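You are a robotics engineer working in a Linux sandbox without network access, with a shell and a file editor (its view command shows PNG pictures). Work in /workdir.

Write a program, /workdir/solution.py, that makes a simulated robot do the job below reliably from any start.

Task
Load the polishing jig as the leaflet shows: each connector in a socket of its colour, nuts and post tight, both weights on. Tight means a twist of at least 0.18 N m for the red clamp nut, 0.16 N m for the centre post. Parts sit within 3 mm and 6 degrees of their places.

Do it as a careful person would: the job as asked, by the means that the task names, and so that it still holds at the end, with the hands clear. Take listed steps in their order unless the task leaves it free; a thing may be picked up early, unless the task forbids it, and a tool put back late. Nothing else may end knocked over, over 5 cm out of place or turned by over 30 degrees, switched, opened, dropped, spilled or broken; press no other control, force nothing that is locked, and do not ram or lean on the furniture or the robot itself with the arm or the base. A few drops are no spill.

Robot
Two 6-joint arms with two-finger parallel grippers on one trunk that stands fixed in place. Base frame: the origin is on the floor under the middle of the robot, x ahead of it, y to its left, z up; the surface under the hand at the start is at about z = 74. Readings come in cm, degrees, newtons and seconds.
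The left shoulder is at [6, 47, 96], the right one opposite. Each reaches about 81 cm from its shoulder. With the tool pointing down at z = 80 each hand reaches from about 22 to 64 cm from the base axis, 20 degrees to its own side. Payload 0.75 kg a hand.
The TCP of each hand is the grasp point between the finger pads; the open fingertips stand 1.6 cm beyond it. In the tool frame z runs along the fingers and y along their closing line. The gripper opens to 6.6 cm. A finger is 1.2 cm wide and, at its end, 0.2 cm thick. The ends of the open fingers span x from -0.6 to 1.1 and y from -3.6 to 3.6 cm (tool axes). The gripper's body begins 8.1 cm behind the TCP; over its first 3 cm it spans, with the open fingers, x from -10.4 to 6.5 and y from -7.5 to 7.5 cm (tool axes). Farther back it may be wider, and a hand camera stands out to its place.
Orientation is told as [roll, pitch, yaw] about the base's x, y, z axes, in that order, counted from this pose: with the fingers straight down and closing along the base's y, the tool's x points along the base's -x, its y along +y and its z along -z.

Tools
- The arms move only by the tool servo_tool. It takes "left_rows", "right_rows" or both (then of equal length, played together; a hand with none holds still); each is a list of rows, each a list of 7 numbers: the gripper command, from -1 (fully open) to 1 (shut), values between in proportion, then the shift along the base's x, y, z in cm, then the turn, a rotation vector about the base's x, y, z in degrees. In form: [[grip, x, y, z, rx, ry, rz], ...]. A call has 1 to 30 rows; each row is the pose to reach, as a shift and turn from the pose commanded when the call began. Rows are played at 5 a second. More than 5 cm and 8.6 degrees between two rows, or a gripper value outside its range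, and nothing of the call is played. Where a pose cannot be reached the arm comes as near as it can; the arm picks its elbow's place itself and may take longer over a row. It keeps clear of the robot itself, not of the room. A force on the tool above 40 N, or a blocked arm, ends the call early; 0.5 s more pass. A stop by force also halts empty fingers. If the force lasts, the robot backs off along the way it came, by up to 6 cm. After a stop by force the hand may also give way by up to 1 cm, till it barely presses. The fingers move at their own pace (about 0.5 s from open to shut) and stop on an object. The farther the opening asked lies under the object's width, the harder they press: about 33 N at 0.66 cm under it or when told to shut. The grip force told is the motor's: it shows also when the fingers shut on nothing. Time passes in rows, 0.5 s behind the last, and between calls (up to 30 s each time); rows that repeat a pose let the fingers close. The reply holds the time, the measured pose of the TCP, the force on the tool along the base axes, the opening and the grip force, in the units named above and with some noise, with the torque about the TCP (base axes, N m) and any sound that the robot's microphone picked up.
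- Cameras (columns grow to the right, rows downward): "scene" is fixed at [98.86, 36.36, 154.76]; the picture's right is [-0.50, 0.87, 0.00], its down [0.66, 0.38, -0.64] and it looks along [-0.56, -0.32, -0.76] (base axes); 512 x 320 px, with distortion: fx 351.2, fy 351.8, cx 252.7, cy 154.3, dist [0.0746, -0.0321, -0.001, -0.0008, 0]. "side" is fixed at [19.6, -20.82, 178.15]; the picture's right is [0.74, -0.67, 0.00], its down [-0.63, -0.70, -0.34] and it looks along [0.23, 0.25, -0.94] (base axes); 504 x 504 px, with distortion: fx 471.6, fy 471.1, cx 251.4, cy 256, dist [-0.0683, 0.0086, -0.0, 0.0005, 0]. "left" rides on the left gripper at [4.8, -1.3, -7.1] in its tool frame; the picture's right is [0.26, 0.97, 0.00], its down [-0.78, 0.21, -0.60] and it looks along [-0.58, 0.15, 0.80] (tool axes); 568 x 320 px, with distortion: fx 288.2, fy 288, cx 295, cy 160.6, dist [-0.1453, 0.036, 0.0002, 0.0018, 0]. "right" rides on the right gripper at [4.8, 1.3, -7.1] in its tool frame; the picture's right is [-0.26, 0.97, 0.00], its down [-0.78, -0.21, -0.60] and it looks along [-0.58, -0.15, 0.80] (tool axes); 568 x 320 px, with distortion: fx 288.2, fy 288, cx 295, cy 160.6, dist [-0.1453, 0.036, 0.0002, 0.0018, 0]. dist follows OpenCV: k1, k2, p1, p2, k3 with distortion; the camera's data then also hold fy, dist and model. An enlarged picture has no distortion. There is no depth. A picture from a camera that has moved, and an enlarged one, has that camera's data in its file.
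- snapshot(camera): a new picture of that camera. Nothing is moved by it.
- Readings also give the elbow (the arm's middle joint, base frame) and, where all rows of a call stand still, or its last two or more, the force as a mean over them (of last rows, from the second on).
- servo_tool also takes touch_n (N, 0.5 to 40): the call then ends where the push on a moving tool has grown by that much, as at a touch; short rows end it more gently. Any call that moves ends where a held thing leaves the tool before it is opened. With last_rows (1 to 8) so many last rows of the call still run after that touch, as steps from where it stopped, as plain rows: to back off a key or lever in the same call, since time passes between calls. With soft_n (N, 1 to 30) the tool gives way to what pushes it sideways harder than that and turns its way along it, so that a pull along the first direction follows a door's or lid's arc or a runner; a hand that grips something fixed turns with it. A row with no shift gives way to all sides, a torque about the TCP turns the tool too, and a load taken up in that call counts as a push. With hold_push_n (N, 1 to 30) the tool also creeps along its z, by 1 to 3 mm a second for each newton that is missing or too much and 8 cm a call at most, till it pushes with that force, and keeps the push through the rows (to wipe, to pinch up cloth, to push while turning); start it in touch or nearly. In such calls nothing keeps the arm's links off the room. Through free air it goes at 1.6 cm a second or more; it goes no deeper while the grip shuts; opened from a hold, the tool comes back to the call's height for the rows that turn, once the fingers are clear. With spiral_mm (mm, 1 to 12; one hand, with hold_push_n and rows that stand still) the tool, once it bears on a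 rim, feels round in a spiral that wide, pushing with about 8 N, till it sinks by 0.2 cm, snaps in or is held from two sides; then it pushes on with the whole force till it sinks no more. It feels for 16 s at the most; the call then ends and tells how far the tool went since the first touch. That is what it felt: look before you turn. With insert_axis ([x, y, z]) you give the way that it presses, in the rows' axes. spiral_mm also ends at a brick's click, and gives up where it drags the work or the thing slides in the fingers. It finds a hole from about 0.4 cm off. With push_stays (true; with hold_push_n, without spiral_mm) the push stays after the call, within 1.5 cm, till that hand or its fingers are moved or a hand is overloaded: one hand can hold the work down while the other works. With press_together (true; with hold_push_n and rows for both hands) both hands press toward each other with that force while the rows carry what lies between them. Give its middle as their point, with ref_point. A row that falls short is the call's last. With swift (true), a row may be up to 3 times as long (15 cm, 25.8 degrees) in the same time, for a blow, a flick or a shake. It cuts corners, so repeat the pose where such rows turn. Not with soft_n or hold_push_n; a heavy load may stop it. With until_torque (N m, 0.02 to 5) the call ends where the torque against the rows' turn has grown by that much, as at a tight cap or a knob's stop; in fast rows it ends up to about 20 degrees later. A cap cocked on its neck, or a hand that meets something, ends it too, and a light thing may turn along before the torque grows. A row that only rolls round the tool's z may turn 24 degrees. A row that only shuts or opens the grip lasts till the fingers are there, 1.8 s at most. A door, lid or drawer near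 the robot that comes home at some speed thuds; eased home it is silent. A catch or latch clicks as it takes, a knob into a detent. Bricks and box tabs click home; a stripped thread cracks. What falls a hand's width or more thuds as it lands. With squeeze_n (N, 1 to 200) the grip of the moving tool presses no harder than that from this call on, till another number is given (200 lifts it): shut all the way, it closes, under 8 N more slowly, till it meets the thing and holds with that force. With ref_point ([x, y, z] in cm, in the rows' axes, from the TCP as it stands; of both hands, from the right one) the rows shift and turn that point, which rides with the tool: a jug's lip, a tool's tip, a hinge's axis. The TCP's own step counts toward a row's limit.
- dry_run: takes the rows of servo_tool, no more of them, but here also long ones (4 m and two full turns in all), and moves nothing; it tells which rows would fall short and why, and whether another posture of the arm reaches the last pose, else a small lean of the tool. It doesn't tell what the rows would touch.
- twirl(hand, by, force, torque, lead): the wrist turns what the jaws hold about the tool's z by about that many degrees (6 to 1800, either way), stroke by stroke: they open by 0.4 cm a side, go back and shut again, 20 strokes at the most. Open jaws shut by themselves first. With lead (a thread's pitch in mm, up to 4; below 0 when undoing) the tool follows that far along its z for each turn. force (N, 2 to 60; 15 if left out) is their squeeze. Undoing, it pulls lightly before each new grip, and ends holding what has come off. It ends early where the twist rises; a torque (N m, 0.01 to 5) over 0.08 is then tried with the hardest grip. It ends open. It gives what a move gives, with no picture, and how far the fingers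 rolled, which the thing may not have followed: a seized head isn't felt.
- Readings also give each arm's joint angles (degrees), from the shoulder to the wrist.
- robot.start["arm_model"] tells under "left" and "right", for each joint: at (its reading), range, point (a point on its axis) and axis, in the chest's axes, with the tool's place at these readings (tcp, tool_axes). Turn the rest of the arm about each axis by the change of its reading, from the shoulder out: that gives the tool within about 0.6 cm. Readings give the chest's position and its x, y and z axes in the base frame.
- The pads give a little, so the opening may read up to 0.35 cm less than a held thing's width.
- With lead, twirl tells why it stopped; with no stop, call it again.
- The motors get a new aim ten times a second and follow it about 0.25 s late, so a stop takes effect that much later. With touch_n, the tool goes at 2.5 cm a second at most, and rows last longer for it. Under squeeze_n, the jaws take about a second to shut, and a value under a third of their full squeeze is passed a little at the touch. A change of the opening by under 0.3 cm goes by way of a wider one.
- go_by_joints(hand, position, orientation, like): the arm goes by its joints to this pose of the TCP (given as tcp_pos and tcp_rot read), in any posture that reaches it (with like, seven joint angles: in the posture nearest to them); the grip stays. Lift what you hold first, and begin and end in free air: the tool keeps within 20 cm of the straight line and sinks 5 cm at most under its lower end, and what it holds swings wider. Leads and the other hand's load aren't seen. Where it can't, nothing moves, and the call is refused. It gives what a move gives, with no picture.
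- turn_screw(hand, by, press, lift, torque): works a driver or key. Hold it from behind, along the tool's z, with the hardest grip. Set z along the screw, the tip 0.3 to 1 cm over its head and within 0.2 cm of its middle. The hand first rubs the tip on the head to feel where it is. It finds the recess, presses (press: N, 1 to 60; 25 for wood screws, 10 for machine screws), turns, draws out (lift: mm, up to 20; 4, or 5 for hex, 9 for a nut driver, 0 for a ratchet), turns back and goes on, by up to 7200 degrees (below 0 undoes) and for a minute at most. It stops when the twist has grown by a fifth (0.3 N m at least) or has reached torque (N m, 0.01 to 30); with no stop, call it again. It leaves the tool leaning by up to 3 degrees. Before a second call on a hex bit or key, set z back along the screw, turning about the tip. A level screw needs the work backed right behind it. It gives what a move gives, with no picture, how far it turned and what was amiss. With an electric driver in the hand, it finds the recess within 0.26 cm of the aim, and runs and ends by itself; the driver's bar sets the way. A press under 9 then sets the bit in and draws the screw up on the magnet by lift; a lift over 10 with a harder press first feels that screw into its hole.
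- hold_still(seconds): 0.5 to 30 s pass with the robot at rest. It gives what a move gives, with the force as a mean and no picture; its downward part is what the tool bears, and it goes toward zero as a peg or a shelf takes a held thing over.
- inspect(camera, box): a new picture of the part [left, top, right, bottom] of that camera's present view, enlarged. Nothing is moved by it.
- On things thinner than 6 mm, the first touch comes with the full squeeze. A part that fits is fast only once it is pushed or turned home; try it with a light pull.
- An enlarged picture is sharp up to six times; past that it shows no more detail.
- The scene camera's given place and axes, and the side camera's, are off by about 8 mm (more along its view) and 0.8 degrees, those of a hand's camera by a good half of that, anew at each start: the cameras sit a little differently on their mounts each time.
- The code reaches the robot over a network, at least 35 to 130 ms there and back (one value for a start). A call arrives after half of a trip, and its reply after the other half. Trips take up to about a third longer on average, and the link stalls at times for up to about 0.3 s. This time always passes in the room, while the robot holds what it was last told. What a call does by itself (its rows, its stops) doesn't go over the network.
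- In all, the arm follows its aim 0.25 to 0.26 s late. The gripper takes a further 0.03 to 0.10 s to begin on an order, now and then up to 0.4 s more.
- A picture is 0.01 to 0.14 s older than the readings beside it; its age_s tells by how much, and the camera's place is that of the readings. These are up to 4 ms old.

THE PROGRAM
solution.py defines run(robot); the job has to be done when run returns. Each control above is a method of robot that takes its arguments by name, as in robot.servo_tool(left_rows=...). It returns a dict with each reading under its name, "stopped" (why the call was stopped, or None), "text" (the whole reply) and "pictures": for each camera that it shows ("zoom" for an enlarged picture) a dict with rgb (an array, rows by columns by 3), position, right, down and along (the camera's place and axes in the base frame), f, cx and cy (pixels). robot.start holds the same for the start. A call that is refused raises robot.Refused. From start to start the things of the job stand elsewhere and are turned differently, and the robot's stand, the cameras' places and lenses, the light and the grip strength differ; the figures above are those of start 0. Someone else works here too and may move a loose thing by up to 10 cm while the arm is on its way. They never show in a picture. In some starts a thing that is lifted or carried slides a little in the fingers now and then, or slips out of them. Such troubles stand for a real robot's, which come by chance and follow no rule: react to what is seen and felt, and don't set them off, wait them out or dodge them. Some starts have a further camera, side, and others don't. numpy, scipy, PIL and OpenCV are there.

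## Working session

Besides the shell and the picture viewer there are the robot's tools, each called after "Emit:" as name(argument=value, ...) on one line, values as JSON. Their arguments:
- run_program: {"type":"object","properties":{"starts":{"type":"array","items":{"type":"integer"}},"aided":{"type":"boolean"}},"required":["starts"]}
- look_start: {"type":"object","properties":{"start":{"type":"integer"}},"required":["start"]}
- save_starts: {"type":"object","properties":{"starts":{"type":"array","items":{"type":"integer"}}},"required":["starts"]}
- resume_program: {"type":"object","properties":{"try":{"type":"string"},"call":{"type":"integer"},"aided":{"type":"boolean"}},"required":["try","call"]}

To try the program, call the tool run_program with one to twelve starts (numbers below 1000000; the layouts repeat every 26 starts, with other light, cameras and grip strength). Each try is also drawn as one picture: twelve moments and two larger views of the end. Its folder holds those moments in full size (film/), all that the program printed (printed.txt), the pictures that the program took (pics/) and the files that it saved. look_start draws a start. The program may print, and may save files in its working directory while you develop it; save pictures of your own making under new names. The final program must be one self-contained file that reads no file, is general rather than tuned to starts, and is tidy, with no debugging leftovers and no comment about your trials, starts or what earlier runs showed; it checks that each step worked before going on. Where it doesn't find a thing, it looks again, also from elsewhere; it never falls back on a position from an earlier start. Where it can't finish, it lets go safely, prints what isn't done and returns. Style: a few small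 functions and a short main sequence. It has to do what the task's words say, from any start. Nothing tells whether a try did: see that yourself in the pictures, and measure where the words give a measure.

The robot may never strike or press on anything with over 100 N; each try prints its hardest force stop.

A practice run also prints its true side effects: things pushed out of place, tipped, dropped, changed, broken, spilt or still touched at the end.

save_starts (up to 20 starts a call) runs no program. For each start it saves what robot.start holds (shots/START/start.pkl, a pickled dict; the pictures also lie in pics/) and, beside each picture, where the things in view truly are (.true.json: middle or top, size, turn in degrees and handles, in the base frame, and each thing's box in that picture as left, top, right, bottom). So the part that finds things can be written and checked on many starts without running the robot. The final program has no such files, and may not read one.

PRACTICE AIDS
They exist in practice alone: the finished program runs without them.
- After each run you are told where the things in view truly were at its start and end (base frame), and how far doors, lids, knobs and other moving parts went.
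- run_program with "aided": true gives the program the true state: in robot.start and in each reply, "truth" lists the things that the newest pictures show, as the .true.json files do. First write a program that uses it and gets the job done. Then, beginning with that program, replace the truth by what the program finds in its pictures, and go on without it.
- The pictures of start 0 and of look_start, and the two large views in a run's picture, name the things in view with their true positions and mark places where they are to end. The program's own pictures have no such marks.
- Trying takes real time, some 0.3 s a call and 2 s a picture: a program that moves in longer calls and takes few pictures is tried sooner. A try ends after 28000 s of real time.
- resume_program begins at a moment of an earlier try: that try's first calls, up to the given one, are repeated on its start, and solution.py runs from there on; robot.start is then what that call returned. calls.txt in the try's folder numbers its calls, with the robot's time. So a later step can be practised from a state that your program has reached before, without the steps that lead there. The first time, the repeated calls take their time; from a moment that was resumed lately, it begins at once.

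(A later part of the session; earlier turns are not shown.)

View /workdir/tmp/m.png

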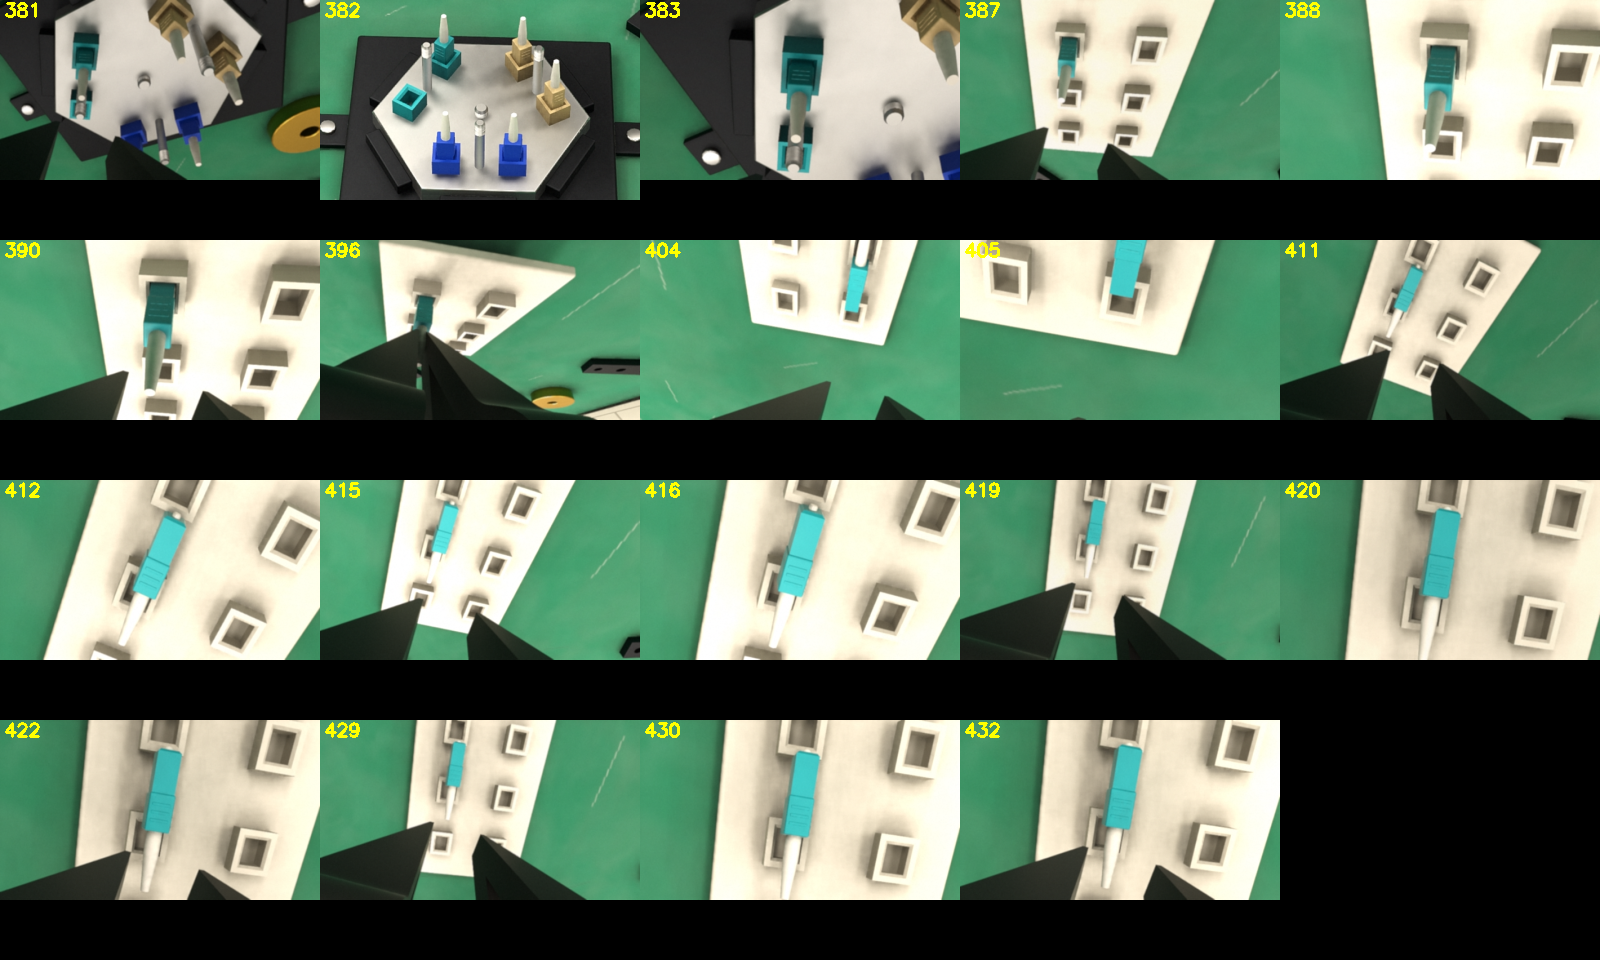

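```bash
cd /workdir; sed -n 386,440p runs/037_start149/calls.txt | cut -c1-220; cat src/f_plan.py
```

```text
386 563.5 s servo_tool
387 563.6 s inspect
388 565.5 s servo_tool
389 566.3 s servo_tool
390 567.5 s servo_tool
391 568.6 s servo_tool
392 570.8 s servo_tool
393 572.2 s servo_tool
394 572.3 s inspect
395 572.6 s inspect
396 574.7 s servo_tool
397 574.9 s inspect
398 576.8 s servo_tool
399 578.0 s servo_tool
400 578.8 s servo_tool
401 580.0 s servo_tool
402 581.1 s servo_tool
403 583.3 s servo_tool
404 584.8 s servo_tool
405 584.8 s inspect
406 585.0 s inspect
407 587.1 s servo_tool
408 587.2 s inspect
409 589.1 s servo_tool
410 590.3 s servo_tool
411 591.5 s servo_tool
412 592.7 s servo_tool
413 595.1 s servo_tool
414 596.5 s servo_tool
415 597.5 s servo_tool
416 597.5 s inspect
417 597.7 s inspect
418 599.9 s servo_tool
419 599.9 s inspect
420 601.8 s servo_tool
421 603.0 s servo_tool
422 604.4 s servo_tool
423 605.6 s servo_tool
424 607.7 s servo_tool
425 609.1 s servo_tool
426 609.2 s inspect
427 609.4 s inspect
428 611.6 s servo_tool
429 611.6 s inspect
430 613.5 s servo_tool
431 614.7 s servo_tool
432 615.5 s servo_tool
433 616.7 s servo_tool
434 617.8 s servo_tool
435 620.0 s servo_tool
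436 621.4 s servo_tool
437 621.5 s inspect
438 621.7 s inspect
439 623.8 s servo_tool
440 623.9 s inspect


# ---------------------------------------------------------------- choosing grasps

AZIMUTHS, SLANTS = np.arange(0, 360, 15), np.arange(-180, 180, 5)
BACK = pose((0, 0, -7))
DETOUR, HOPELESS, GRAZE = 5, 20, -0.15

# One move of a part: who takes it how, and where to. In a rough one, grip and end are those of a mark on the part.
Leg = namedtuple("Leg", "cost hand part grip end mark", defaults=[None])


class Grips:
    """The ways to hold a kind of part: from any azimuth about its axis, at any slant to it.

    Where the jaws meet a flat side askew, they turn the part square as they shut.
    """

    def __init__(self, height, depth, widths, alike, lying, skews=0):
        self.point, self.lying = UP * height, lying
        self.poses = spin(2, AZIMUTHS)[:, None] @ pose(self.point) @ spin(1, -SLANTS) @ DOWN @ pose(TIP * (-1, 0, 0))
        self.poses = self.poses @ pose(-UP * depth)
        self.widths, self.skews = np.resize(widths, len(AZIMUTHS)), np.resize(skews, len(AZIMUTHS))
        self.spans, self.square = self.widths + 0.05 * np.abs(self.skews), (AZIMUTHS - self.skews) % 360 // 15
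        self.turns = np.arange(0, 360, alike)


GRIPS = {"bar": Grips(0.45, 1.2, [1.8, 1.8, 1.8, 1.8, 0, 0, 5.6, 0, 0, 1.8, 1.8, 1.8], 180, 90,
                      [0, 15, 30, 45, 0, 0, 0, 0, 0, -45, -30, -15]),
         "nut": Grips(2.55, 0.8, 2.56, 15, 75), "post": Grips(7.3, 0.8, 2.96, 15, 85),
         "weight": Grips(0.7, 0.9, 4.78, 15, 90), **{colour: Grips(3.4, 1.15, 0.53, 180, 90) for colour in PLASTIC},
         "pinch": Grips(0.5, 1.1, 5.3, 15, 90), "hook": Grips(0.3, 0.9, 0.01, 15, 90)}


def gape(width):
    """The opening with which the fingers go round a part."""
    return round(min(width + 1.3, OPEN), 2)


def clearance(shape, poses, things):
    """How far a shape stays from the things at each of these poses."""
    least, skin, back = np.full(len(poses), 9.0), carry(poses, shape.skin), inv(poses)
    low, high = skin.min(axis=(0, 1)) - 2, skin.max(axis=(0, 1)) + 2
    for thing in things:
        points = carry(thing.T, thing.shape.skin)
        if (points.min(axis=0) < high).all() and (points.max(axis=0) > low).all():
            least = np.minimum(least, thing.shape.clearance(carry(inv(thing.T), skin)).min(axis=1))
            points = points[((points > low) & (points < high)).all(axis=1)]
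            least = np.minimum(least, shape.clearance(carry(back, points)).min(axis=1, initial=9))
    return least


def height_of(shape, poses):
    """How high a shape's lowest point lies above the table."""
    return (poses[..., 2, :3] @ shape.skin.T).min(axis=-1) + poses[..., 2, 3] - TABLE


def tools_for(part, T):
    """The tool's pose for every grasp on a part at T, with the fingertips kept off what it rests on."""
    tools = T @ GRIPS[part.kind].poses
    tips = carry(tools, TIP + [(-0.51, 0, 0), (0.51, 0, 0)])[..., 2].min(axis=-1) - TABLE
    tools[..., 2, 3] += np.clip(height_of(part.shape, T) + 0.17 - tips, 0, 0.9)
    return tools


def elbow_room(hand, tools, span, others):
    """How free the fingers and the palm are at these tool poses and on the way there, in the fingers' measure."""
    free = np.full(len(tools), 9.0)
    for shape, back in ((jaws(gape(span)), 0), (hand.palm, 0), (jaws(round(span, 2)), 0), (jaws(gape(span)), 2),
                        (hand.palm, 6)):
        able = free > GRAZE
        if able.any():
            poses = tools[able] @ pose(-UP * back)
            least = clearance(shape, poses, others)
            if shape is hand.palm:
                least = np.minimum(least, height_of(shape, poses)) - 0.5
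                least = np.minimum(least / 3, least)
            free[able] = np.where(height_of(shape, poses) > 0.05, np.minimum(free[able], least), GRAZE)
    return free


def grasp_costs(hand, part, T, others):
    """How awkward each grasp on a part at T is for a hand: infinite where it cannot be done."""
    grips, tools = GRIPS[part.kind], tools_for(part, raised(T, max(0, -height_of(part.shape, T))))
    costs = np.full(tools.shape[:2], np.inf)
    for span in np.unique(grips.spans[grips.spans > 0]):
        able = (tools[..., 2, 2] < -0.2) & (np.abs(tools[..., 2, 1]) < 0.2) & (grips.spans == span)[:, None]
        able[able] = hand.true.room(tools[able]) > 1
        if able.any():
            some = tools[able]
            room = np.min([hand.true.room(poses) for poses in (some, raised(some, 4), some @ BACK)], axis=0)
            free, elbow = elbow_room(hand, some, span, others), hand.true.joints(some)[:, 2]
            cost = 3 * np.exp(-room / 7) + 2 * np.exp((30 - elbow) / 12) + 5 * np.exp(-free / 0.17) + 3 * some[:, 2, 2]
            costs[able] = np.where((room > 0.5) & (free > GRAZE), cost + 3 + (span > 5), np.inf)
    return costs + (np.abs(SLANTS - 50) > 45) + np.abs(grips.skews)[:, None] / 15


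def placings(hands, part, T, others, turns):
    """The poses of a part at T, turned about its axis, with the costs [pose, hand, azimuth, slant] of holding it."""
    costs = np.array([grasp_costs(hand, part, T, others) for hand in hands], np.float32)
    return T @ spin(2, turns), np.array([np.roll(costs, -turn // 15, axis=1) for turn in turns])


def free_spots(part, others, count):
    """Places on the table that both hands reach well, with more room about them for a taller part."""
    spots = np.array(list(product(np.arange(29, 52, 1.5), np.arange(-30, 30, 1.5), [TABLE])))
    taken = cKDTree(np.concatenate([carry(thing.T, thing.shape.skin)[:, :2] for thing in others if thing is not STAND]))
    room = np.minimum(taken.query(spots[:, :2])[0], max(7, part.shape.high[2]))
    room[np.any([t.shape.clearance(carry(inv(t.T), spots + 0.3 * UP)) < 0 for t in others], axis=0)] = 0
    chosen = []
    for k in np.argsort(0.4 * np.abs(spots[:, 1]) + 0.6 * np.abs(spots[:, 0] - 36) - 2.5 * room):
        if room[k] > 3 and len(chosen) < count and all(norm(spots[k] - other) > 7 for other in chosen):
            chosen.append(spots[k])
    return chosen


def resting(part, spot, heading, tilt):
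    """The pose of a part that touches the table at that tilt, with its grip over the spot."""
    T = pose(spot) @ spin(2, heading) @ spin(1, tilt) @ pose(-GRIPS[part.kind].point)
    return raised(T, -height_of(part.shape, T))


def stopovers(hands, part, others):
    """Poses in which to set a part down on the table, the costs of doing so, and those of taking it up again."""
    lying, tilt = GRIPS[part.kind].lying, tilt_of(part.T)
    ways = [(spot, 0, 0, 0) for spot in free_spots(part, others, 5)]
    if tilt > 45 and part.kind not in ("bar", "weight"):
        ways += [(spot, heading, lying + 28 * (tilt > 120), lying)
                 for spot, *_ in ways[:3] for heading in range(0, 360, 30)]
    found = []
    for spot, heading, held, rest in ways:
        poses, put = placings(hands, part, resting(part, spot, heading, held), others, AZIMUTHS)
        take = put if rest == held else placings(hands, part, resting(part, spot, heading, rest), others, AZIMUTHS)[1]
        found.append((poses, put[:, :, GRIPS[part.kind].square], take))
    return [np.concatenate(column) for column in zip(*found)]


def plan(hands, part, seat, things, stops=(0, 3)):
    """The next leg of a part's cheapest way to its seat, with so few to so many stopovers."""
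    grips, others = GRIPS[part.kind], [thing for thing in things if thing is not part]
    ends, last = placings(hands, part, seat.T, others, grips.turns)
    last = np.max([np.roll(last, k, axis=2) for k in range(4 if seat.threaded else 1)], axis=0)
    costs = last = last[:, :, grips.square]
    if stops[1]:
        poses, put, take = stopovers(hands, part, others)
        ends = np.r_[ends, poses]
        for _ in range(stops[1]):
            onward = (take + costs.min(axis=0)).min(axis=(1, 2, 3), keepdims=True)
            costs = np.r_[last, put + onward + DETOUR]
    total = costs + [grasp_costs(hand, part, part.T, others) for hand in hands]
    total[:len(last) * stops[0]] = np.inf
    end, hand, *grip = np.unravel_index(total.argmin(), total.shape)
    return Leg(total.min(), hands[hand], part, tuple(grip), ends[end])


def pinches(hands, part, things):
    """Legs that carry a part to a free spot by a pinch at its middle, from whichever side that can be had."""
    x, y, z = carry(part.T, (part.shape.low + part.shape.high) / 2)
    mark = Thing(SHAPES["weight"], pose((x, y, z - 0.4)), "pinch", part)
    ends, put, _ = stopovers(hands, mark, things)
    total = put + [grasp_costs(hand, mark, mark.T, things) for hand in hands]
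    end, hand, *grip = np.unravel_index(total.argmin(), total.shape)
    yield Leg(total.min(), hands[hand], part, tuple(grip), raised(ends[end], z - 0.4 - TABLE), mark)


def drags(hands, bar, things):
    """Legs that draw a bar along its length, with the shut fingertips hooked in its leading hole."""
    others = [thing for thing in things if thing is not bar]
    for way, far in product((-1, 1), (3, 5, 7, 9)):
        path = bar.T @ np.array([pose((way * k, 0, 0.1)) for k in range(1, far + 1)])
        mark = Thing(SHAPES["weight"], bar.T @ pose((1.9 * way, 0, 0.8)), "hook", bar)
        end, after = mark.T @ pose((way * far, 0, 0)), hardship(hands, Thing(bar.shape, path[-1], "bar"), others)
        if after < HOPELESS and clearance(bar.shape, path, others).min() > 0:
            total = np.array([sum(grasp_costs(hand, mark, T, others) for T in (mark.T, end)) for hand in hands])
            hand, *grip = np.unravel_index(total.argmin(), total.shape)
            yield Leg(total.min() + after, hands[hand], bar, tuple(grip), end, mark)


def rough_plan(hands, part, things):
    """The best leg for a part that no proper grasp reaches."""
    flat_bar = part.kind == "bar" and tilt_of(part.T) < 10
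    return min(*pinches(hands, part, things), *(drags(hands, part, things) if flat_bar else ()),
               Leg(np.inf, None, part, None, None), key=lambda leg: leg.cost)


def hardship(hands, part, things):
    """The cost of the best grasp on a part, up to a limit."""
    others = [thing for thing in things if thing is not part]
    return min(HOPELESS, *(grasp_costs(hand, part, part.T, others).min() for hand in hands))


def in_the_way(hands, part, seats, things):
    """Whether a part will be hard to reach when its turn comes, or makes another part or a seat so."""
    turn = max(k for k, seat in enumerate(seats) if seat.kind == part.kind)
    others = [thing for thing in things if thing is not part]
    near = [thing for thing in others + seats[:turn] if thing.kind in GRIPS
            and norm(gap(thing.T, part.T)[:2]) < 5 + 1.3 * part.shape.high[2]]
    return hardship(hands, part, others + seats[:turn]) > max(hardship(hands, part, others) + 2, 5) or any(
        hardship(hands, thing, things) > hardship(hands, thing, others) + 3 for thing in near)


def nearest_stopover(hand, things):
    """A pose in which a hand can leave its load on the table."""
    part, others = hand.held, [thing for thing in things if thing is not hand.held]
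    part.T = hand.tool @ hand.hold
    poses, put, _ = stopovers([hand], part, others)
    misfit = norm(gap(GRIPS[part.kind].poses.reshape(-1, 4, 4), inv(hand.hold)))
    return poses[put.reshape(len(poses), -1)[:, misfit.argmin()].argmin()]
```

View /workdir/runs/037_start149/pics/396_zoom.png

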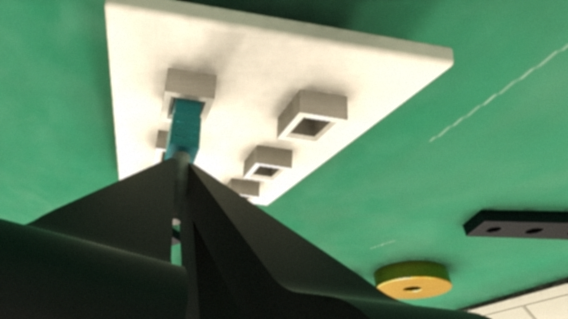

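```bash
cd /workdir; cat src/d_arm.py src/g_move.py; cat dev/env.py; cat dev/mock.py | head -80
```

```text
# ---------------------------------------------------------------- the arms

class Trouble(Exception):
    """A step did not work."""


DOWN = np.diag([-1.0, 1, -1, 1])
RANGES = np.array([(-120, 120), (-50, 69.3), (14, 160), (-150, 150), (13, 115), (-168, 168)])
SETS = np.array(list(product((0, 1), repeat=6)))
JITTER = np.array([0.07, 0.17, 0.17, 0.03, 0.03, 0.03])

# How far the aim must lead each joint that moves down (first row) or up its range: a fixed part,
# and a part for each cm that the tool sinks with a degree of that joint, with more for a heavy load.
LAGS = np.array([[-0.15, -0.11, -0.68, -0.1, -0.15, -0.16], [0.15, 0.47, -0.02, 0.1, 0.15, 0.16]])
SAGS = np.array([[0, 2.75, 0, 1.3, 0.65, 0], [0, 0.87, 0, 1.3, 0.65, 0]])
LOAD_SAGS = np.array([[0, 0.35, 0.35, 0, 0, 0], [0, 0.1, 0.1, 0, 0, 0]])


class Linkage:
    """An arm's geometry. Its errors are six joint offsets, two link lengths, the tool's pose and the foot's."""

    SIGMAS = np.array([1.0, 1.0, 1.0, 2, 2, 2, 0.2, 0.2, 0.12, 0.12, 0.2, 0.3, 0.7, 0.3, 4, 4, 0.4, 0.5, 0.5, 4])

    def __init__(self, side, errors=np.zeros(20)):
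        self.errors, self.offsets = errors, errors[:6]
        self.signs = np.array([side, 1, 1, side, 1, side])
        self.upper, self.fore = np.array([5.955, 0, 30 + errors[6]]), 30 + errors[7]
        self.hand = pose((0, 0, 19.97)) @ pose(errors[8:11], errors[11:14])
        self.foot = pose(errors[14:17] + (6, -47 * side, 96), errors[17:])

    def frames(self, joints):
        """The forearm's frame at the wrist, and the tool's."""
        q = np.moveaxis((joints + self.offsets) * self.signs, -1, 0)
        elbow = self.foot @ spin(2, q[0]) @ spin(1, q[1]) @ pose(self.upper) @ spin(1, q[2])
        wrist = elbow @ pose((0, 0, self.fore)) @ spin(2, q[3])
        return wrist, wrist @ spin(1, q[4]) @ spin(2, q[5]) @ self.hand

    def tool(self, joints):
        return self.frames(joints)[1]

    def joints(self, tool):
        """Joint angles for tool poses; a pose out of reach gives an elbow angle outside its range."""
        T = inv(self.foot) @ tool @ inv(self.hand)
        x, y, z = np.moveaxis(T[..., :3, 3], -1, 0)
        upper, crank = norm(self.upper), np.arctan2(self.upper[0], self.upper[2])
        stretch = (x * x + y * y + z * z - upper ** 2 - self.fore ** 2) / (2 * upper * self.fore)
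        bend = np.arccos(np.clip(stretch, -1, 1))
        rise = np.arctan2(np.hypot(x, y), z) - np.arctan2(self.fore * np.sin(bend), upper + self.fore * np.cos(bend))
        waist, shoulder, elbow = np.degrees([np.arctan2(y, x), rise - crank, bend + crank])
        M = spin(1, -shoulder - elbow) @ spin(2, -waist) @ T
        wrist = np.degrees([np.arctan2(M[..., 1, 2], M[..., 0, 2]), np.arccos(np.clip(M[..., 2, 2], -1, 1)),
                            np.arctan2(M[..., 2, 1], -M[..., 2, 0])])
        return np.stack([waist, shoulder, elbow, *wrist], axis=-1) * self.signs - self.offsets

    def room(self, tool):
        """How many degrees the joint nearest to a limit has left at these poses."""
        q = self.joints(tool)
        return np.minimum(q - RANGES[:, 0], RANGES[:, 1] - q).min(axis=-1)


class Arm:
    """One arm: what it is told (aim, and as a pose sent), what it reads (joints), and where its tool truly is."""

    def __init__(self, robot, name):
        self.robot, self.name, self.side = robot, name, 1 if name == "right" else -1
        self.told, self.true = Linkage(self.side), Linkage(self.side)
        self.palm = palm_shape(self.side)
        self.heading, self.grip, self.held = np.zeros(6, int), -1.0, None
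        self.read(robot.start)
        self.aim, self.sent = self.joints, self.told.tool(self.joints)

    def read(self, reply):
        T = pose(reply[self.name + "_tcp_pos"])
        T[:3, :3] = Rotation.from_euler("xyz", reply[self.name + "_tcp_rot"], degrees=True).as_matrix()
        self.joints, self.opening = self.told.joints(T @ DOWN), reply[self.name + "_opening"]
        self.reply = reply

    def order(self, control, **arguments):
        try:
            self.read(getattr(self.robot, control)(**arguments))
        except self.robot.Refused as refusal:
            raise Trouble(f"a move was refused ({refusal})") from None

    @property
    def tool(self):
        return self.true.tool(self.joints)

    def swing(self, joints):
        """Go by the joints, through free air; afterwards the aim is known for sure."""
        T = self.told.tool(joints)
        angles = Rotation.from_matrix((T @ DOWN)[:3, :3]).as_euler("xyz", degrees=True)
        self.order("go_by_joints", hand=self.name, position=T[:3, 3].tolist(), orientation=angles.tolist(),
                   like=np.insert(joints, 2, 0).tolist())
        self.aim, self.sent = joints, T

    def play(self, aims):
        """Send joint aims as rows, rounded as the robot takes them, with more between any two that lie far apart."""
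        aims, rows = [np.clip(aim, RANGES[:, 0] - 0.6, RANGES[:, 1] + 0.6) for aim in aims], []
        for a, b in zip([self.aim, *aims], aims):
            step = gap(self.told.tool(b), self.told.tool(a))
            count = int(max(norm(step[:3]) / 4.2, norm(step[3:]) / 7.5, np.abs(b - a).max() / 12)) + 1
            rows += list(np.linspace(a, b, count + 1)[1:])
        while rows:
            steps = gap(self.told.tool(np.array(rows[:30])), self.sent).round(2)
            count = np.append(norm(steps[:, 3:]) > 75, True).argmax()
            self.order("servo_tool", **{self.name + "_rows": np.insert(steps[:count], 0, self.grip, axis=1).tolist()})
            self.aim, self.sent, rows = rows[count - 1], nudge(self.sent, steps[count - 1]), rows[count:]
            if self.reply["stopped"]:
                self.aim, self.sent = self.joints, self.told.tool(self.joints)
                raise Trouble("the arm was " + self.reply["stopped"])

    def lag(self, joints, heading):
        """How far the aim must lead each joint to keep it moving down (0) or up (1) its range."""
        heights = self.told.tool(joints + 0.1 * np.eye(7, 6))[:, 2, 3]
        heavy = bool(self.held) and self.held.kind in ("post", "weight")
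        return (LAGS + (SAGS + heavy * LOAD_SAGS) * (heights[:6] - heights[6]) / 0.1)[heading, range(6)]

    def follow(self, path):
        """Move through joint angles, one row each, with the aim leading by what friction holds back."""
        aims, last = [], self.joints
        for joints in path:
            moving = np.abs(joints - last) > 0.1
            self.heading = np.where(moving, joints > last, self.heading)
            last = np.where(moving, joints, last)
            aims.append(joints + self.lag(joints, self.heading))
        self.play(aims)

    def trim(self, goal, point, slack, pressing=False):
        """One small move toward a tool pose, by only those joints whose jitter is worth it. Tells if any was."""
        here = self.tool @ point
        moves = gap(self.true.tool(self.joints + 0.01 * np.eye(6)) @ point, here).T / 0.01 / slack[:, None]
        miss = gap(goal @ point, here) / slack
        sets = SETS[SETS[:, 1] >= pressing]
        A = moves * sets[:, None]
        steps = np.linalg.solve(A.transpose(0, 2, 1) @ A + 0.05 * np.eye(6), (miss @ A)[..., None])
        best = (norm((A @ steps)[..., 0] - miss) ** 2 + sets @ (norm(moves.T) * JITTER) ** 2).argmin()
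        used, target = sets[best] > 0, self.joints + steps[best, :, 0]
        if not used.any():
            return False
        self.heading = np.where(used, target > self.joints, self.heading)
        lead, back = self.lag(target, self.heading), self.lag(target, 1 - self.heading)
        aim = target + np.where(used, lead, (lead + back) / 2)
        left = (0.3, 0.08, 0) if np.abs(aim - self.aim).max() > 0.8 else (0,)
        self.play([aim + (self.aim - aim) * share for share in left])
        return True

    def drift(self):
        """How the tool moves for each degree of the shoulder."""
        return gap(self.true.tool(self.joints + 0.1 * np.eye(6)[1]), self.tool)[:3] / 0.1

    def tap(self, depth):
        """Sink by the shoulder alone, which leaves the other joints stuck, so deep or till something is met."""
        top, least, self.heading[1] = self.tool[2, 3], 0.55, 1
        step = np.eye(6)[1] * 0.15 / -self.drift()[2]
        start = np.where(step > 0, self.joints + self.lag(self.joints, self.heading), self.aim)
        for k in range(1, 14):
            self.play([start + k * step])
            sunk = top - self.tool[2, 3]
            behind = 0.15 * k - sunk
            least = min(least, behind) if sunk > 0.06 else least
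            if sunk > depth or behind > least + 0.22:
                return


# ---------------------------------------------------------------- moving

MIDDLE = np.array([53, 0, TABLE])
FINE = np.array([0.05, 0.05, 0.15, 1.2, 1.2, 1.5])
ROUTES = sorted(product((0, 2, 4, 7, 10, 14, 19), (0, 12, 25, 40)), key=lambda route: route[0] + 0.3 * route[1])


def eased(count):
    s = np.linspace(0, 1, count + 1)[1:]
    return s * s * (3 - 2 * s)


def ramp(start, end, pace):
    return start + np.outer(eased(int(np.abs(end - start).max() / pace) + 2), end - start)


def leeway(hand, joints, things):
    """How far the hand and its load stay from everything along a path of joint angles."""
    tools = hand.true.tool(joints)
    others = [thing for thing in things if thing is not hand.held]
    bodies = [(piece.shape, tools @ inv(hand.tool) @ piece.T) for piece in hand.body()]
    return min(np.minimum(clearance(shape, poses, others), height_of(shape, poses)).min() - 0.5 * (shape is hand.palm)
               for shape, poses in bodies)


def travel(hand, goal, things):
    """Go through free air to a tool pose, lifted and drawn in as far as the things on the way ask."""
    start, end, found = hand.joints, hand.true.joints(goal), []
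    if np.abs(end - start).max() < 1:
        return
    need = min(1.5, leeway(hand, np.array([start, end]), things) + 0.5)
    for lift, draw in ROUTES:
        up, back = np.array([0, -lift, 0, 0, 0, 0]), np.array([0, -0.6, 1, 0, 0, 0]) * draw
        stops = [start, start + up, start + up + back, end + up + back, end + up, end]
        legs = [ramp(a, b, 4) for a, b in zip(stops, stops[1:]) if np.abs(b - a).max() > 0]
        found.append((leeway(hand, np.concatenate(legs[1:-1] if lift else legs), things), legs))
        if found[-1][0] >= need:
            break
    free, legs = max(found, key=lambda route: route[0])
    if free < 0:
        raise Trouble("the way is blocked")
    hand.follow(np.concatenate(legs))


def glide(hand, goal, pace=1.0):
    """Go straight to a tool pose, so many cm a row."""
    start = hand.tool
    step = gap(goal, start)
    path = np.array([nudge(start, s * step) for s in eased(int(max(norm(step[:3]) / pace, norm(step[3:]) / 4)) + 2)])
    hand.follow(hand.true.joints(path))


def settle(hand, goal, point, slack=FINE):
    """Trim till a point that rides with the tool is where the goal puts it."""
    for _ in range(6):
        miss = gap(hand.tool @ point, goal @ point)
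        if norm(miss[:3]) > 2 or norm(miss[3:]) > 12:
            raise Trouble("the hand did not get there")
        if norm(miss / slack) < 1.6 or not hand.trim(goal, point, slack):
            break


def set_jaws(hand, opening):
    hand.grip = float(np.clip(1 - 2 * opening / OPEN, -1, 1))
    hand.play([hand.aim] * 2)


def parking(hand):
    """A high pose at the arm's own side, swung outward as far as it takes to leave the onlooker's view free."""
    wrists, tools = hand.told.frames(np.array([(waist, -14, 113, 0, 81, 0) for waist in (0, -30, -55)]))
    aside = norm(np.cross(wrists[:, :3, 3] - MIDDLE, unit(hand.onlooker.T[:3, 3] - MIDDLE)))
    return tools[np.minimum(aside, 15).argmax()]


def park(hands, things):
    for hand in hands:
        if norm(gap(hand.tool, parking(hand))[:3]) > 3:
            travel(hand, parking(hand), things)


def outlook(hand, target, things, turn, slant, far, roll=0, floor=TABLE):
    """A free pose in reach from which the camera sees a target, so many degrees round from the shoulder's side."""
    outward = unit((target - hand.true.foot[:3, 3]) * (1, 1, 0))
    T = spin(2, heading_of(outward) + turn) @ spin(1, -slant) @ DOWN @ spin(2, roll)
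    T[:3, 3] = target - carry(T @ hand.mount, (0, -0.2 * far, far))
    T[2, 3] = max(T[2, 3], floor)
    for _ in range(25):
        if hand.true.room(T) < 3:
            T = pose(-outward) @ T
        elif leeway(hand, hand.true.joints(T[None]), things) < 2:
            T = raised(T, 1)
        else:
            return T
    return None
import sys,pickle,time,glob,os; sys.path.insert(0,'/workdir/dev'); sys.path.insert(0,'/workdir'); from mont import mont

for f in sorted(glob.glob('/workdir/src/*.py'))+['/workdir/dev/viz.py']: exec(compile(open(f).read(),f,'exec'))
np.set_printoptions(precision=2, suppress=True, linewidth=200)
RUNS={}
def log(run):
    if run not in RUNS: RUNS[run]=pickle.load(open(f'/workdir/runs/{run}/log.pkl','rb'))
    return RUNS[run]
PALMS={'palm1':palm_shape(1),'palm-1':palm_shape(-1)}
def named(n): return jaws(float(n)) if not isinstance(n,str) else SHAPES.get(n) or PALMS.get(n) or STAND.shape
def load(run,i):
    p=dict(log(run)['pics'][i]); p['views']=[View(dict(rgb=cv2.imdecode(v['raw'] if 'raw' in v else np.fromfile(f'/workdir/runs/{run}/blob.bin',np.uint8,v['at'][1],offset=v['at'][0]),1),f=v['f'],cx=v['centre'][0],cy=v['centre'][1]),v['T']) for v in p.get('views',[p])]
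    p['others']=[Thing(named(n),T,n) for n,T in p.get('others',[]) if n is not None]
    return type('P',(),p)
exec('def drawn('+open('/workdir/dev/hook.py').read().split('def drawn(')[1].split('def note(')[0])
def true_at(run,c,name=None,near=None):
    L=log(run)['log']
    while not L[c-1].get('truth') or not pickle.loads(L[c-1]['truth']): c-=1
    return [(t['name'][:12],t['centre'],t['tilt'],t['yaw']) for t in pickle.loads(L[c-1]['truth']) if (name is None or name in t['name']) and (near is None or norm(np.array(t['centre'][:2])-near)<3)]
exec(open('/workdir/dev/env.py').read())
from ranges import truth as _truth
JIGS=[(51,2),(51,2),(51,7),(56,2),(51,-8),(51,2),(51,-3),(51,-8),(51,2),(51,-8),(51,2),(51,-8),(56,7),(56,-3),(51,2),(56,-8),(51,-8),(56,-3),(51,-3),(51,2),(51,2),(51,-8),(51,-3),(56,2),(56,-3),(51,2)]
KIND={'clamp bar':'bar','red clamp nut':'nut','centre post':'post','ring weight':'weight','blue stub connector':'blue','teal stub connector':'teal','beige stub connector':'beige'}
LEAF={0: (69.2, 6.4, 1.9), 1: (68.5, 1.6, -1.8), 2: (67.3, 3.0, -1.1), 3: (71.3, -5.8, 8.8), 4: (65.7, 1.6, -1.4), 5: (67.1, 5.0, -0.5), 6: (70.6, -2.8, 0.1), 7: (71.2, 1.6, 0.6), 8: (69.6, 1.7, 4.2), 9: (69.7, -7.4, -3.0), 10: (69.5, 7.6, -2.3), 11: (69.5, -5.2, -0.7), 12: (74.5, 4.4, 2.1), 13: (73.8, -15.9, 2.3), 14: (70.8, -0.7, 2.0), 15: (74.3, -7.8, 0.0), 16: (67.0, -2.7, 1.0), 17: (74.6, -4.5, 2.0), 18: (69.5, -2.6, -0.1), 19: (70.1, 1.2, -2.2), 20: (68.8, 3.8, 0.2), 21: (67.3, -14.2, -8.8), 22: (68.1, 2.4, -1.1), 23: (72.2, 6.6, 1.1), 24: (75.5, -4.5, 1.4), 25: (69.8, 3.1, 1.4)}
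def layout(s):
    jx,jy=JIGS[s]; jig=Thing(SHAPES['jig'],pose((jx,jy,PLATE_TOP)),'jig'); mk=lambda k,x,y,a=0:Thing(SHAPES[k],pose((x,y,TABLE))@spin(2,a),k)
    th=[STAND,jig,mk('leaflet',*LEAF[s]),mk('nut rest',jx-6.5,jy-23.5,90),mk('post rest',jx+1.5,jy-16.5)]; seen=[]
    for t in _truth(s):
        if t['name'] in KIND and all(norm(np.array(t['centre'])-c)>.5 for c in seen):
            seen.append(np.array(t['centre'])); k=KIND[t['name']]; sh=SHAPES[k]
            th.append(Thing(sh,pose(t['centre'])@spin(2,t['yaw'])@spin(1,t['tilt'])@pose(-(sh.low+sh.high)/2),k))
    C=[t for t in th if t.kind in PLASTIC]; rack=mk('rack',*np.mean([c.T[:2,3] for c in C],0),heading_of(C[0].T[:,0])); th.append(rack)
    for c in C: c.rest_on(rack)
    return th,jig
OUT=[]
class H(Hand):
    def __init__(s,side):
        s.onlooker=Thing(None,pose((99,36,155))); s.side=side; s.name='LR'[side>0]; s.true=s.told=Linkage(side); s.palm=palm_shape(side); s.joints=s.true.joints(parking(s)); s.opening=OPEN; s.held=None; s.hold=np.eye(4); s.width=0; s.shut=False
        s.mount=pose((4.8,1.3*side,-7.1)); s.mount[:3,:3]=Rotation.from_matrix(np.c_[(-.26*side,.97,0),(-.78,-.21*side,-.6),(-.58,-.15*side,.8)]).as_matrix()
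        s.camera=Camera.__new__(Camera); s.camera.lens=np.array([[288.,0,295],[0,288,160],[0,0,1]]); s.camera.dist=np.zeros(5); s.camera.size=np.array([568,320]); s.target=None
    def follow(s,path):
        path=np.array(path); r=np.minimum(path-RANGES[:,0],RANGES[:,1]-path).min()
        fn=sys._getframe(2).f_code.co_name
        if r<-.5: OUT.append(f'[limit{r:.0f} {fn}]')
        others=[t for t in TH if t is not s.held and t is not s.target]; tools=s.true.tool(path)
        for nm,sh in (('f',jaws(round(s.opening,2))),('p',s.palm)):
            c=clearance(sh,tools,others).min()
            if c<0: OUT.append(f'[{nm}{c:.1f} {fn} {min(others,key=lambda t:clearance(sh,tools,[t]).min()).kind}]')
        s.joints=path[-1]
    def swing(s,j): s.joints=j
    def spot(s,thing,*a): return True
    def sight(s,thing,*a): return thing
    def feel(s,*a): s.held.T=s.tool@s.hold
    def holds(s): return True
    def unsure(s,T): return SLID
    def tap(s,d): pass
def set_jaws(h,o): h.opening=o if o else min(h.width,5.6)
def settle(h,goal,*a): h.follow([h.true.joints(goal)])
def sight_jig(*a): return True
def gauge(h,seat,th): seat.part.T=seat.T; return 0
def slides_home(h,seat,th): settle(h,seat.T@inv(h.hold)); return True
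def miss_of(h,seat,th): h.feel(); return 0,0
def orbit(hand,part,start,angle,pace=6):
    c=pose(part.T[:3,3]); hand.follow(hand.true.joints(c@spin(2,np.linspace(0,angle,8))@inv(c)@start)); return .4 if abs(angle)<16 and pace==6 and 0 else 0
def screw(hand,seat,slant,first,last,things):
    part=seat.part; hand.target=part; grasp=lambda azimuth: pose(part.T[:3,3])@spin(2,azimuth)@GRIPS[part.kind].poses[0,slant]
    OUT.append(f'~{hand.name}{first-last}'); set_jaws(hand,gape(GRIPS[part.kind].widths[0])); approach(hand,lambda:grasp(first)@BACK,seat.base,things); glide(hand,grasp(first)); orbit(hand,part,grasp(first),last-first); orbit(hand,part,grasp(last),first-last); glide(hand,hand.tool@BACK)
_pick,_sd,_leg,_cl=pick,set_down,next_leg,clearing_leg
def clearing_leg(hands,seats,things):
    r=_cl(hands,seats,things)
    if r: OUT.append('!'); return next_leg(hands,seats[0],things,r)
def next_leg(hands,seat,things,r=None):
    r=r or _leg(hands,seat,things); h,g,E,p=r.hand,r.grip,r.end,r.part; o=[t for t in things if t is not p]
    if r.mark: global LAST; LAST=r; OUT.append(f'HAUL {r.mark.kind} {gap(r.end,r.mark.T)[:2]} {p.kind} {h.name} az{AZIMUTHS[g[0]]} sl{SLANTS[g[1]]} {r.cost:.1f} {(r.mark.T-p.T)[:2,3]}'); h.target=p; return r
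    OUT.append(f"{p.kind[:2]}:{h.name}{SLANTS[g[1]]}{'s'*(abs(GRIPS[p.kind].skews[g[0]])//15)}/{grasp_costs(h,p,p.T,o)[g]:.0f}+{grasp_costs(h,p,E,o)[GRIPS[p.kind].square[g[0]],g[1]]:.0f}"+('>' if E[2,3]<PLATE_TOP-.1 or norm(gap(E,seat.T)[:3])>.1 else '')); h.target=p; h.width=GRIPS[p.kind].widths[g[0]]; return r
def set_down(h,E,th):
    p=h.held; _sd(h,E,th); p.T=resting(p,carry(E,GRIPS[p.kind].point),heading_of(E[:,2]),GRIPS[p.kind].lying) if tilt_of(E)>95 else E
def recover(hands,part,things):
    if sys._getframe(1).f_code.co_name!='carry_out': raise Trouble('x')
    if LAST.mark.kind=='hook': part.T=pose(gap(LAST.end,LAST.mark.T)[:3])@part.T
    part.T=raised(part.T,-height_of(part.shape,part.T))
    for h in hands:
        if h.tool[2,3]<TABLE+20: glide(h,h.tool@BACK)
    park(hands,things)
_p=print
def print(*a): OUT.append(' '.join(map(str,a)))
if __name__=='__main__':
  for s in eval(sys.argv[1]):
    TH,jig=layout(s); hands=[H(-1),H(1)]; OUT.clear(); t0=time.process_time()
    SE=seats_of(jig)
    for k,seat in enumerate(SE):
        try: fill(hands,SE[k:],TH)
        except Trouble:
            p=next(t for t in TH if t.kind==seat.kind and t.base is not jig) if not seat.part else seat.part
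            p.rest_on(jig); p.T=seat.T
            for h in hands: h.held=None; h.joints=h.true.joints(parking(h))
    _p(s,JIGS[s],*OUT,f'cpu {time.process_time()-t0:.0f}',flush=True)
```

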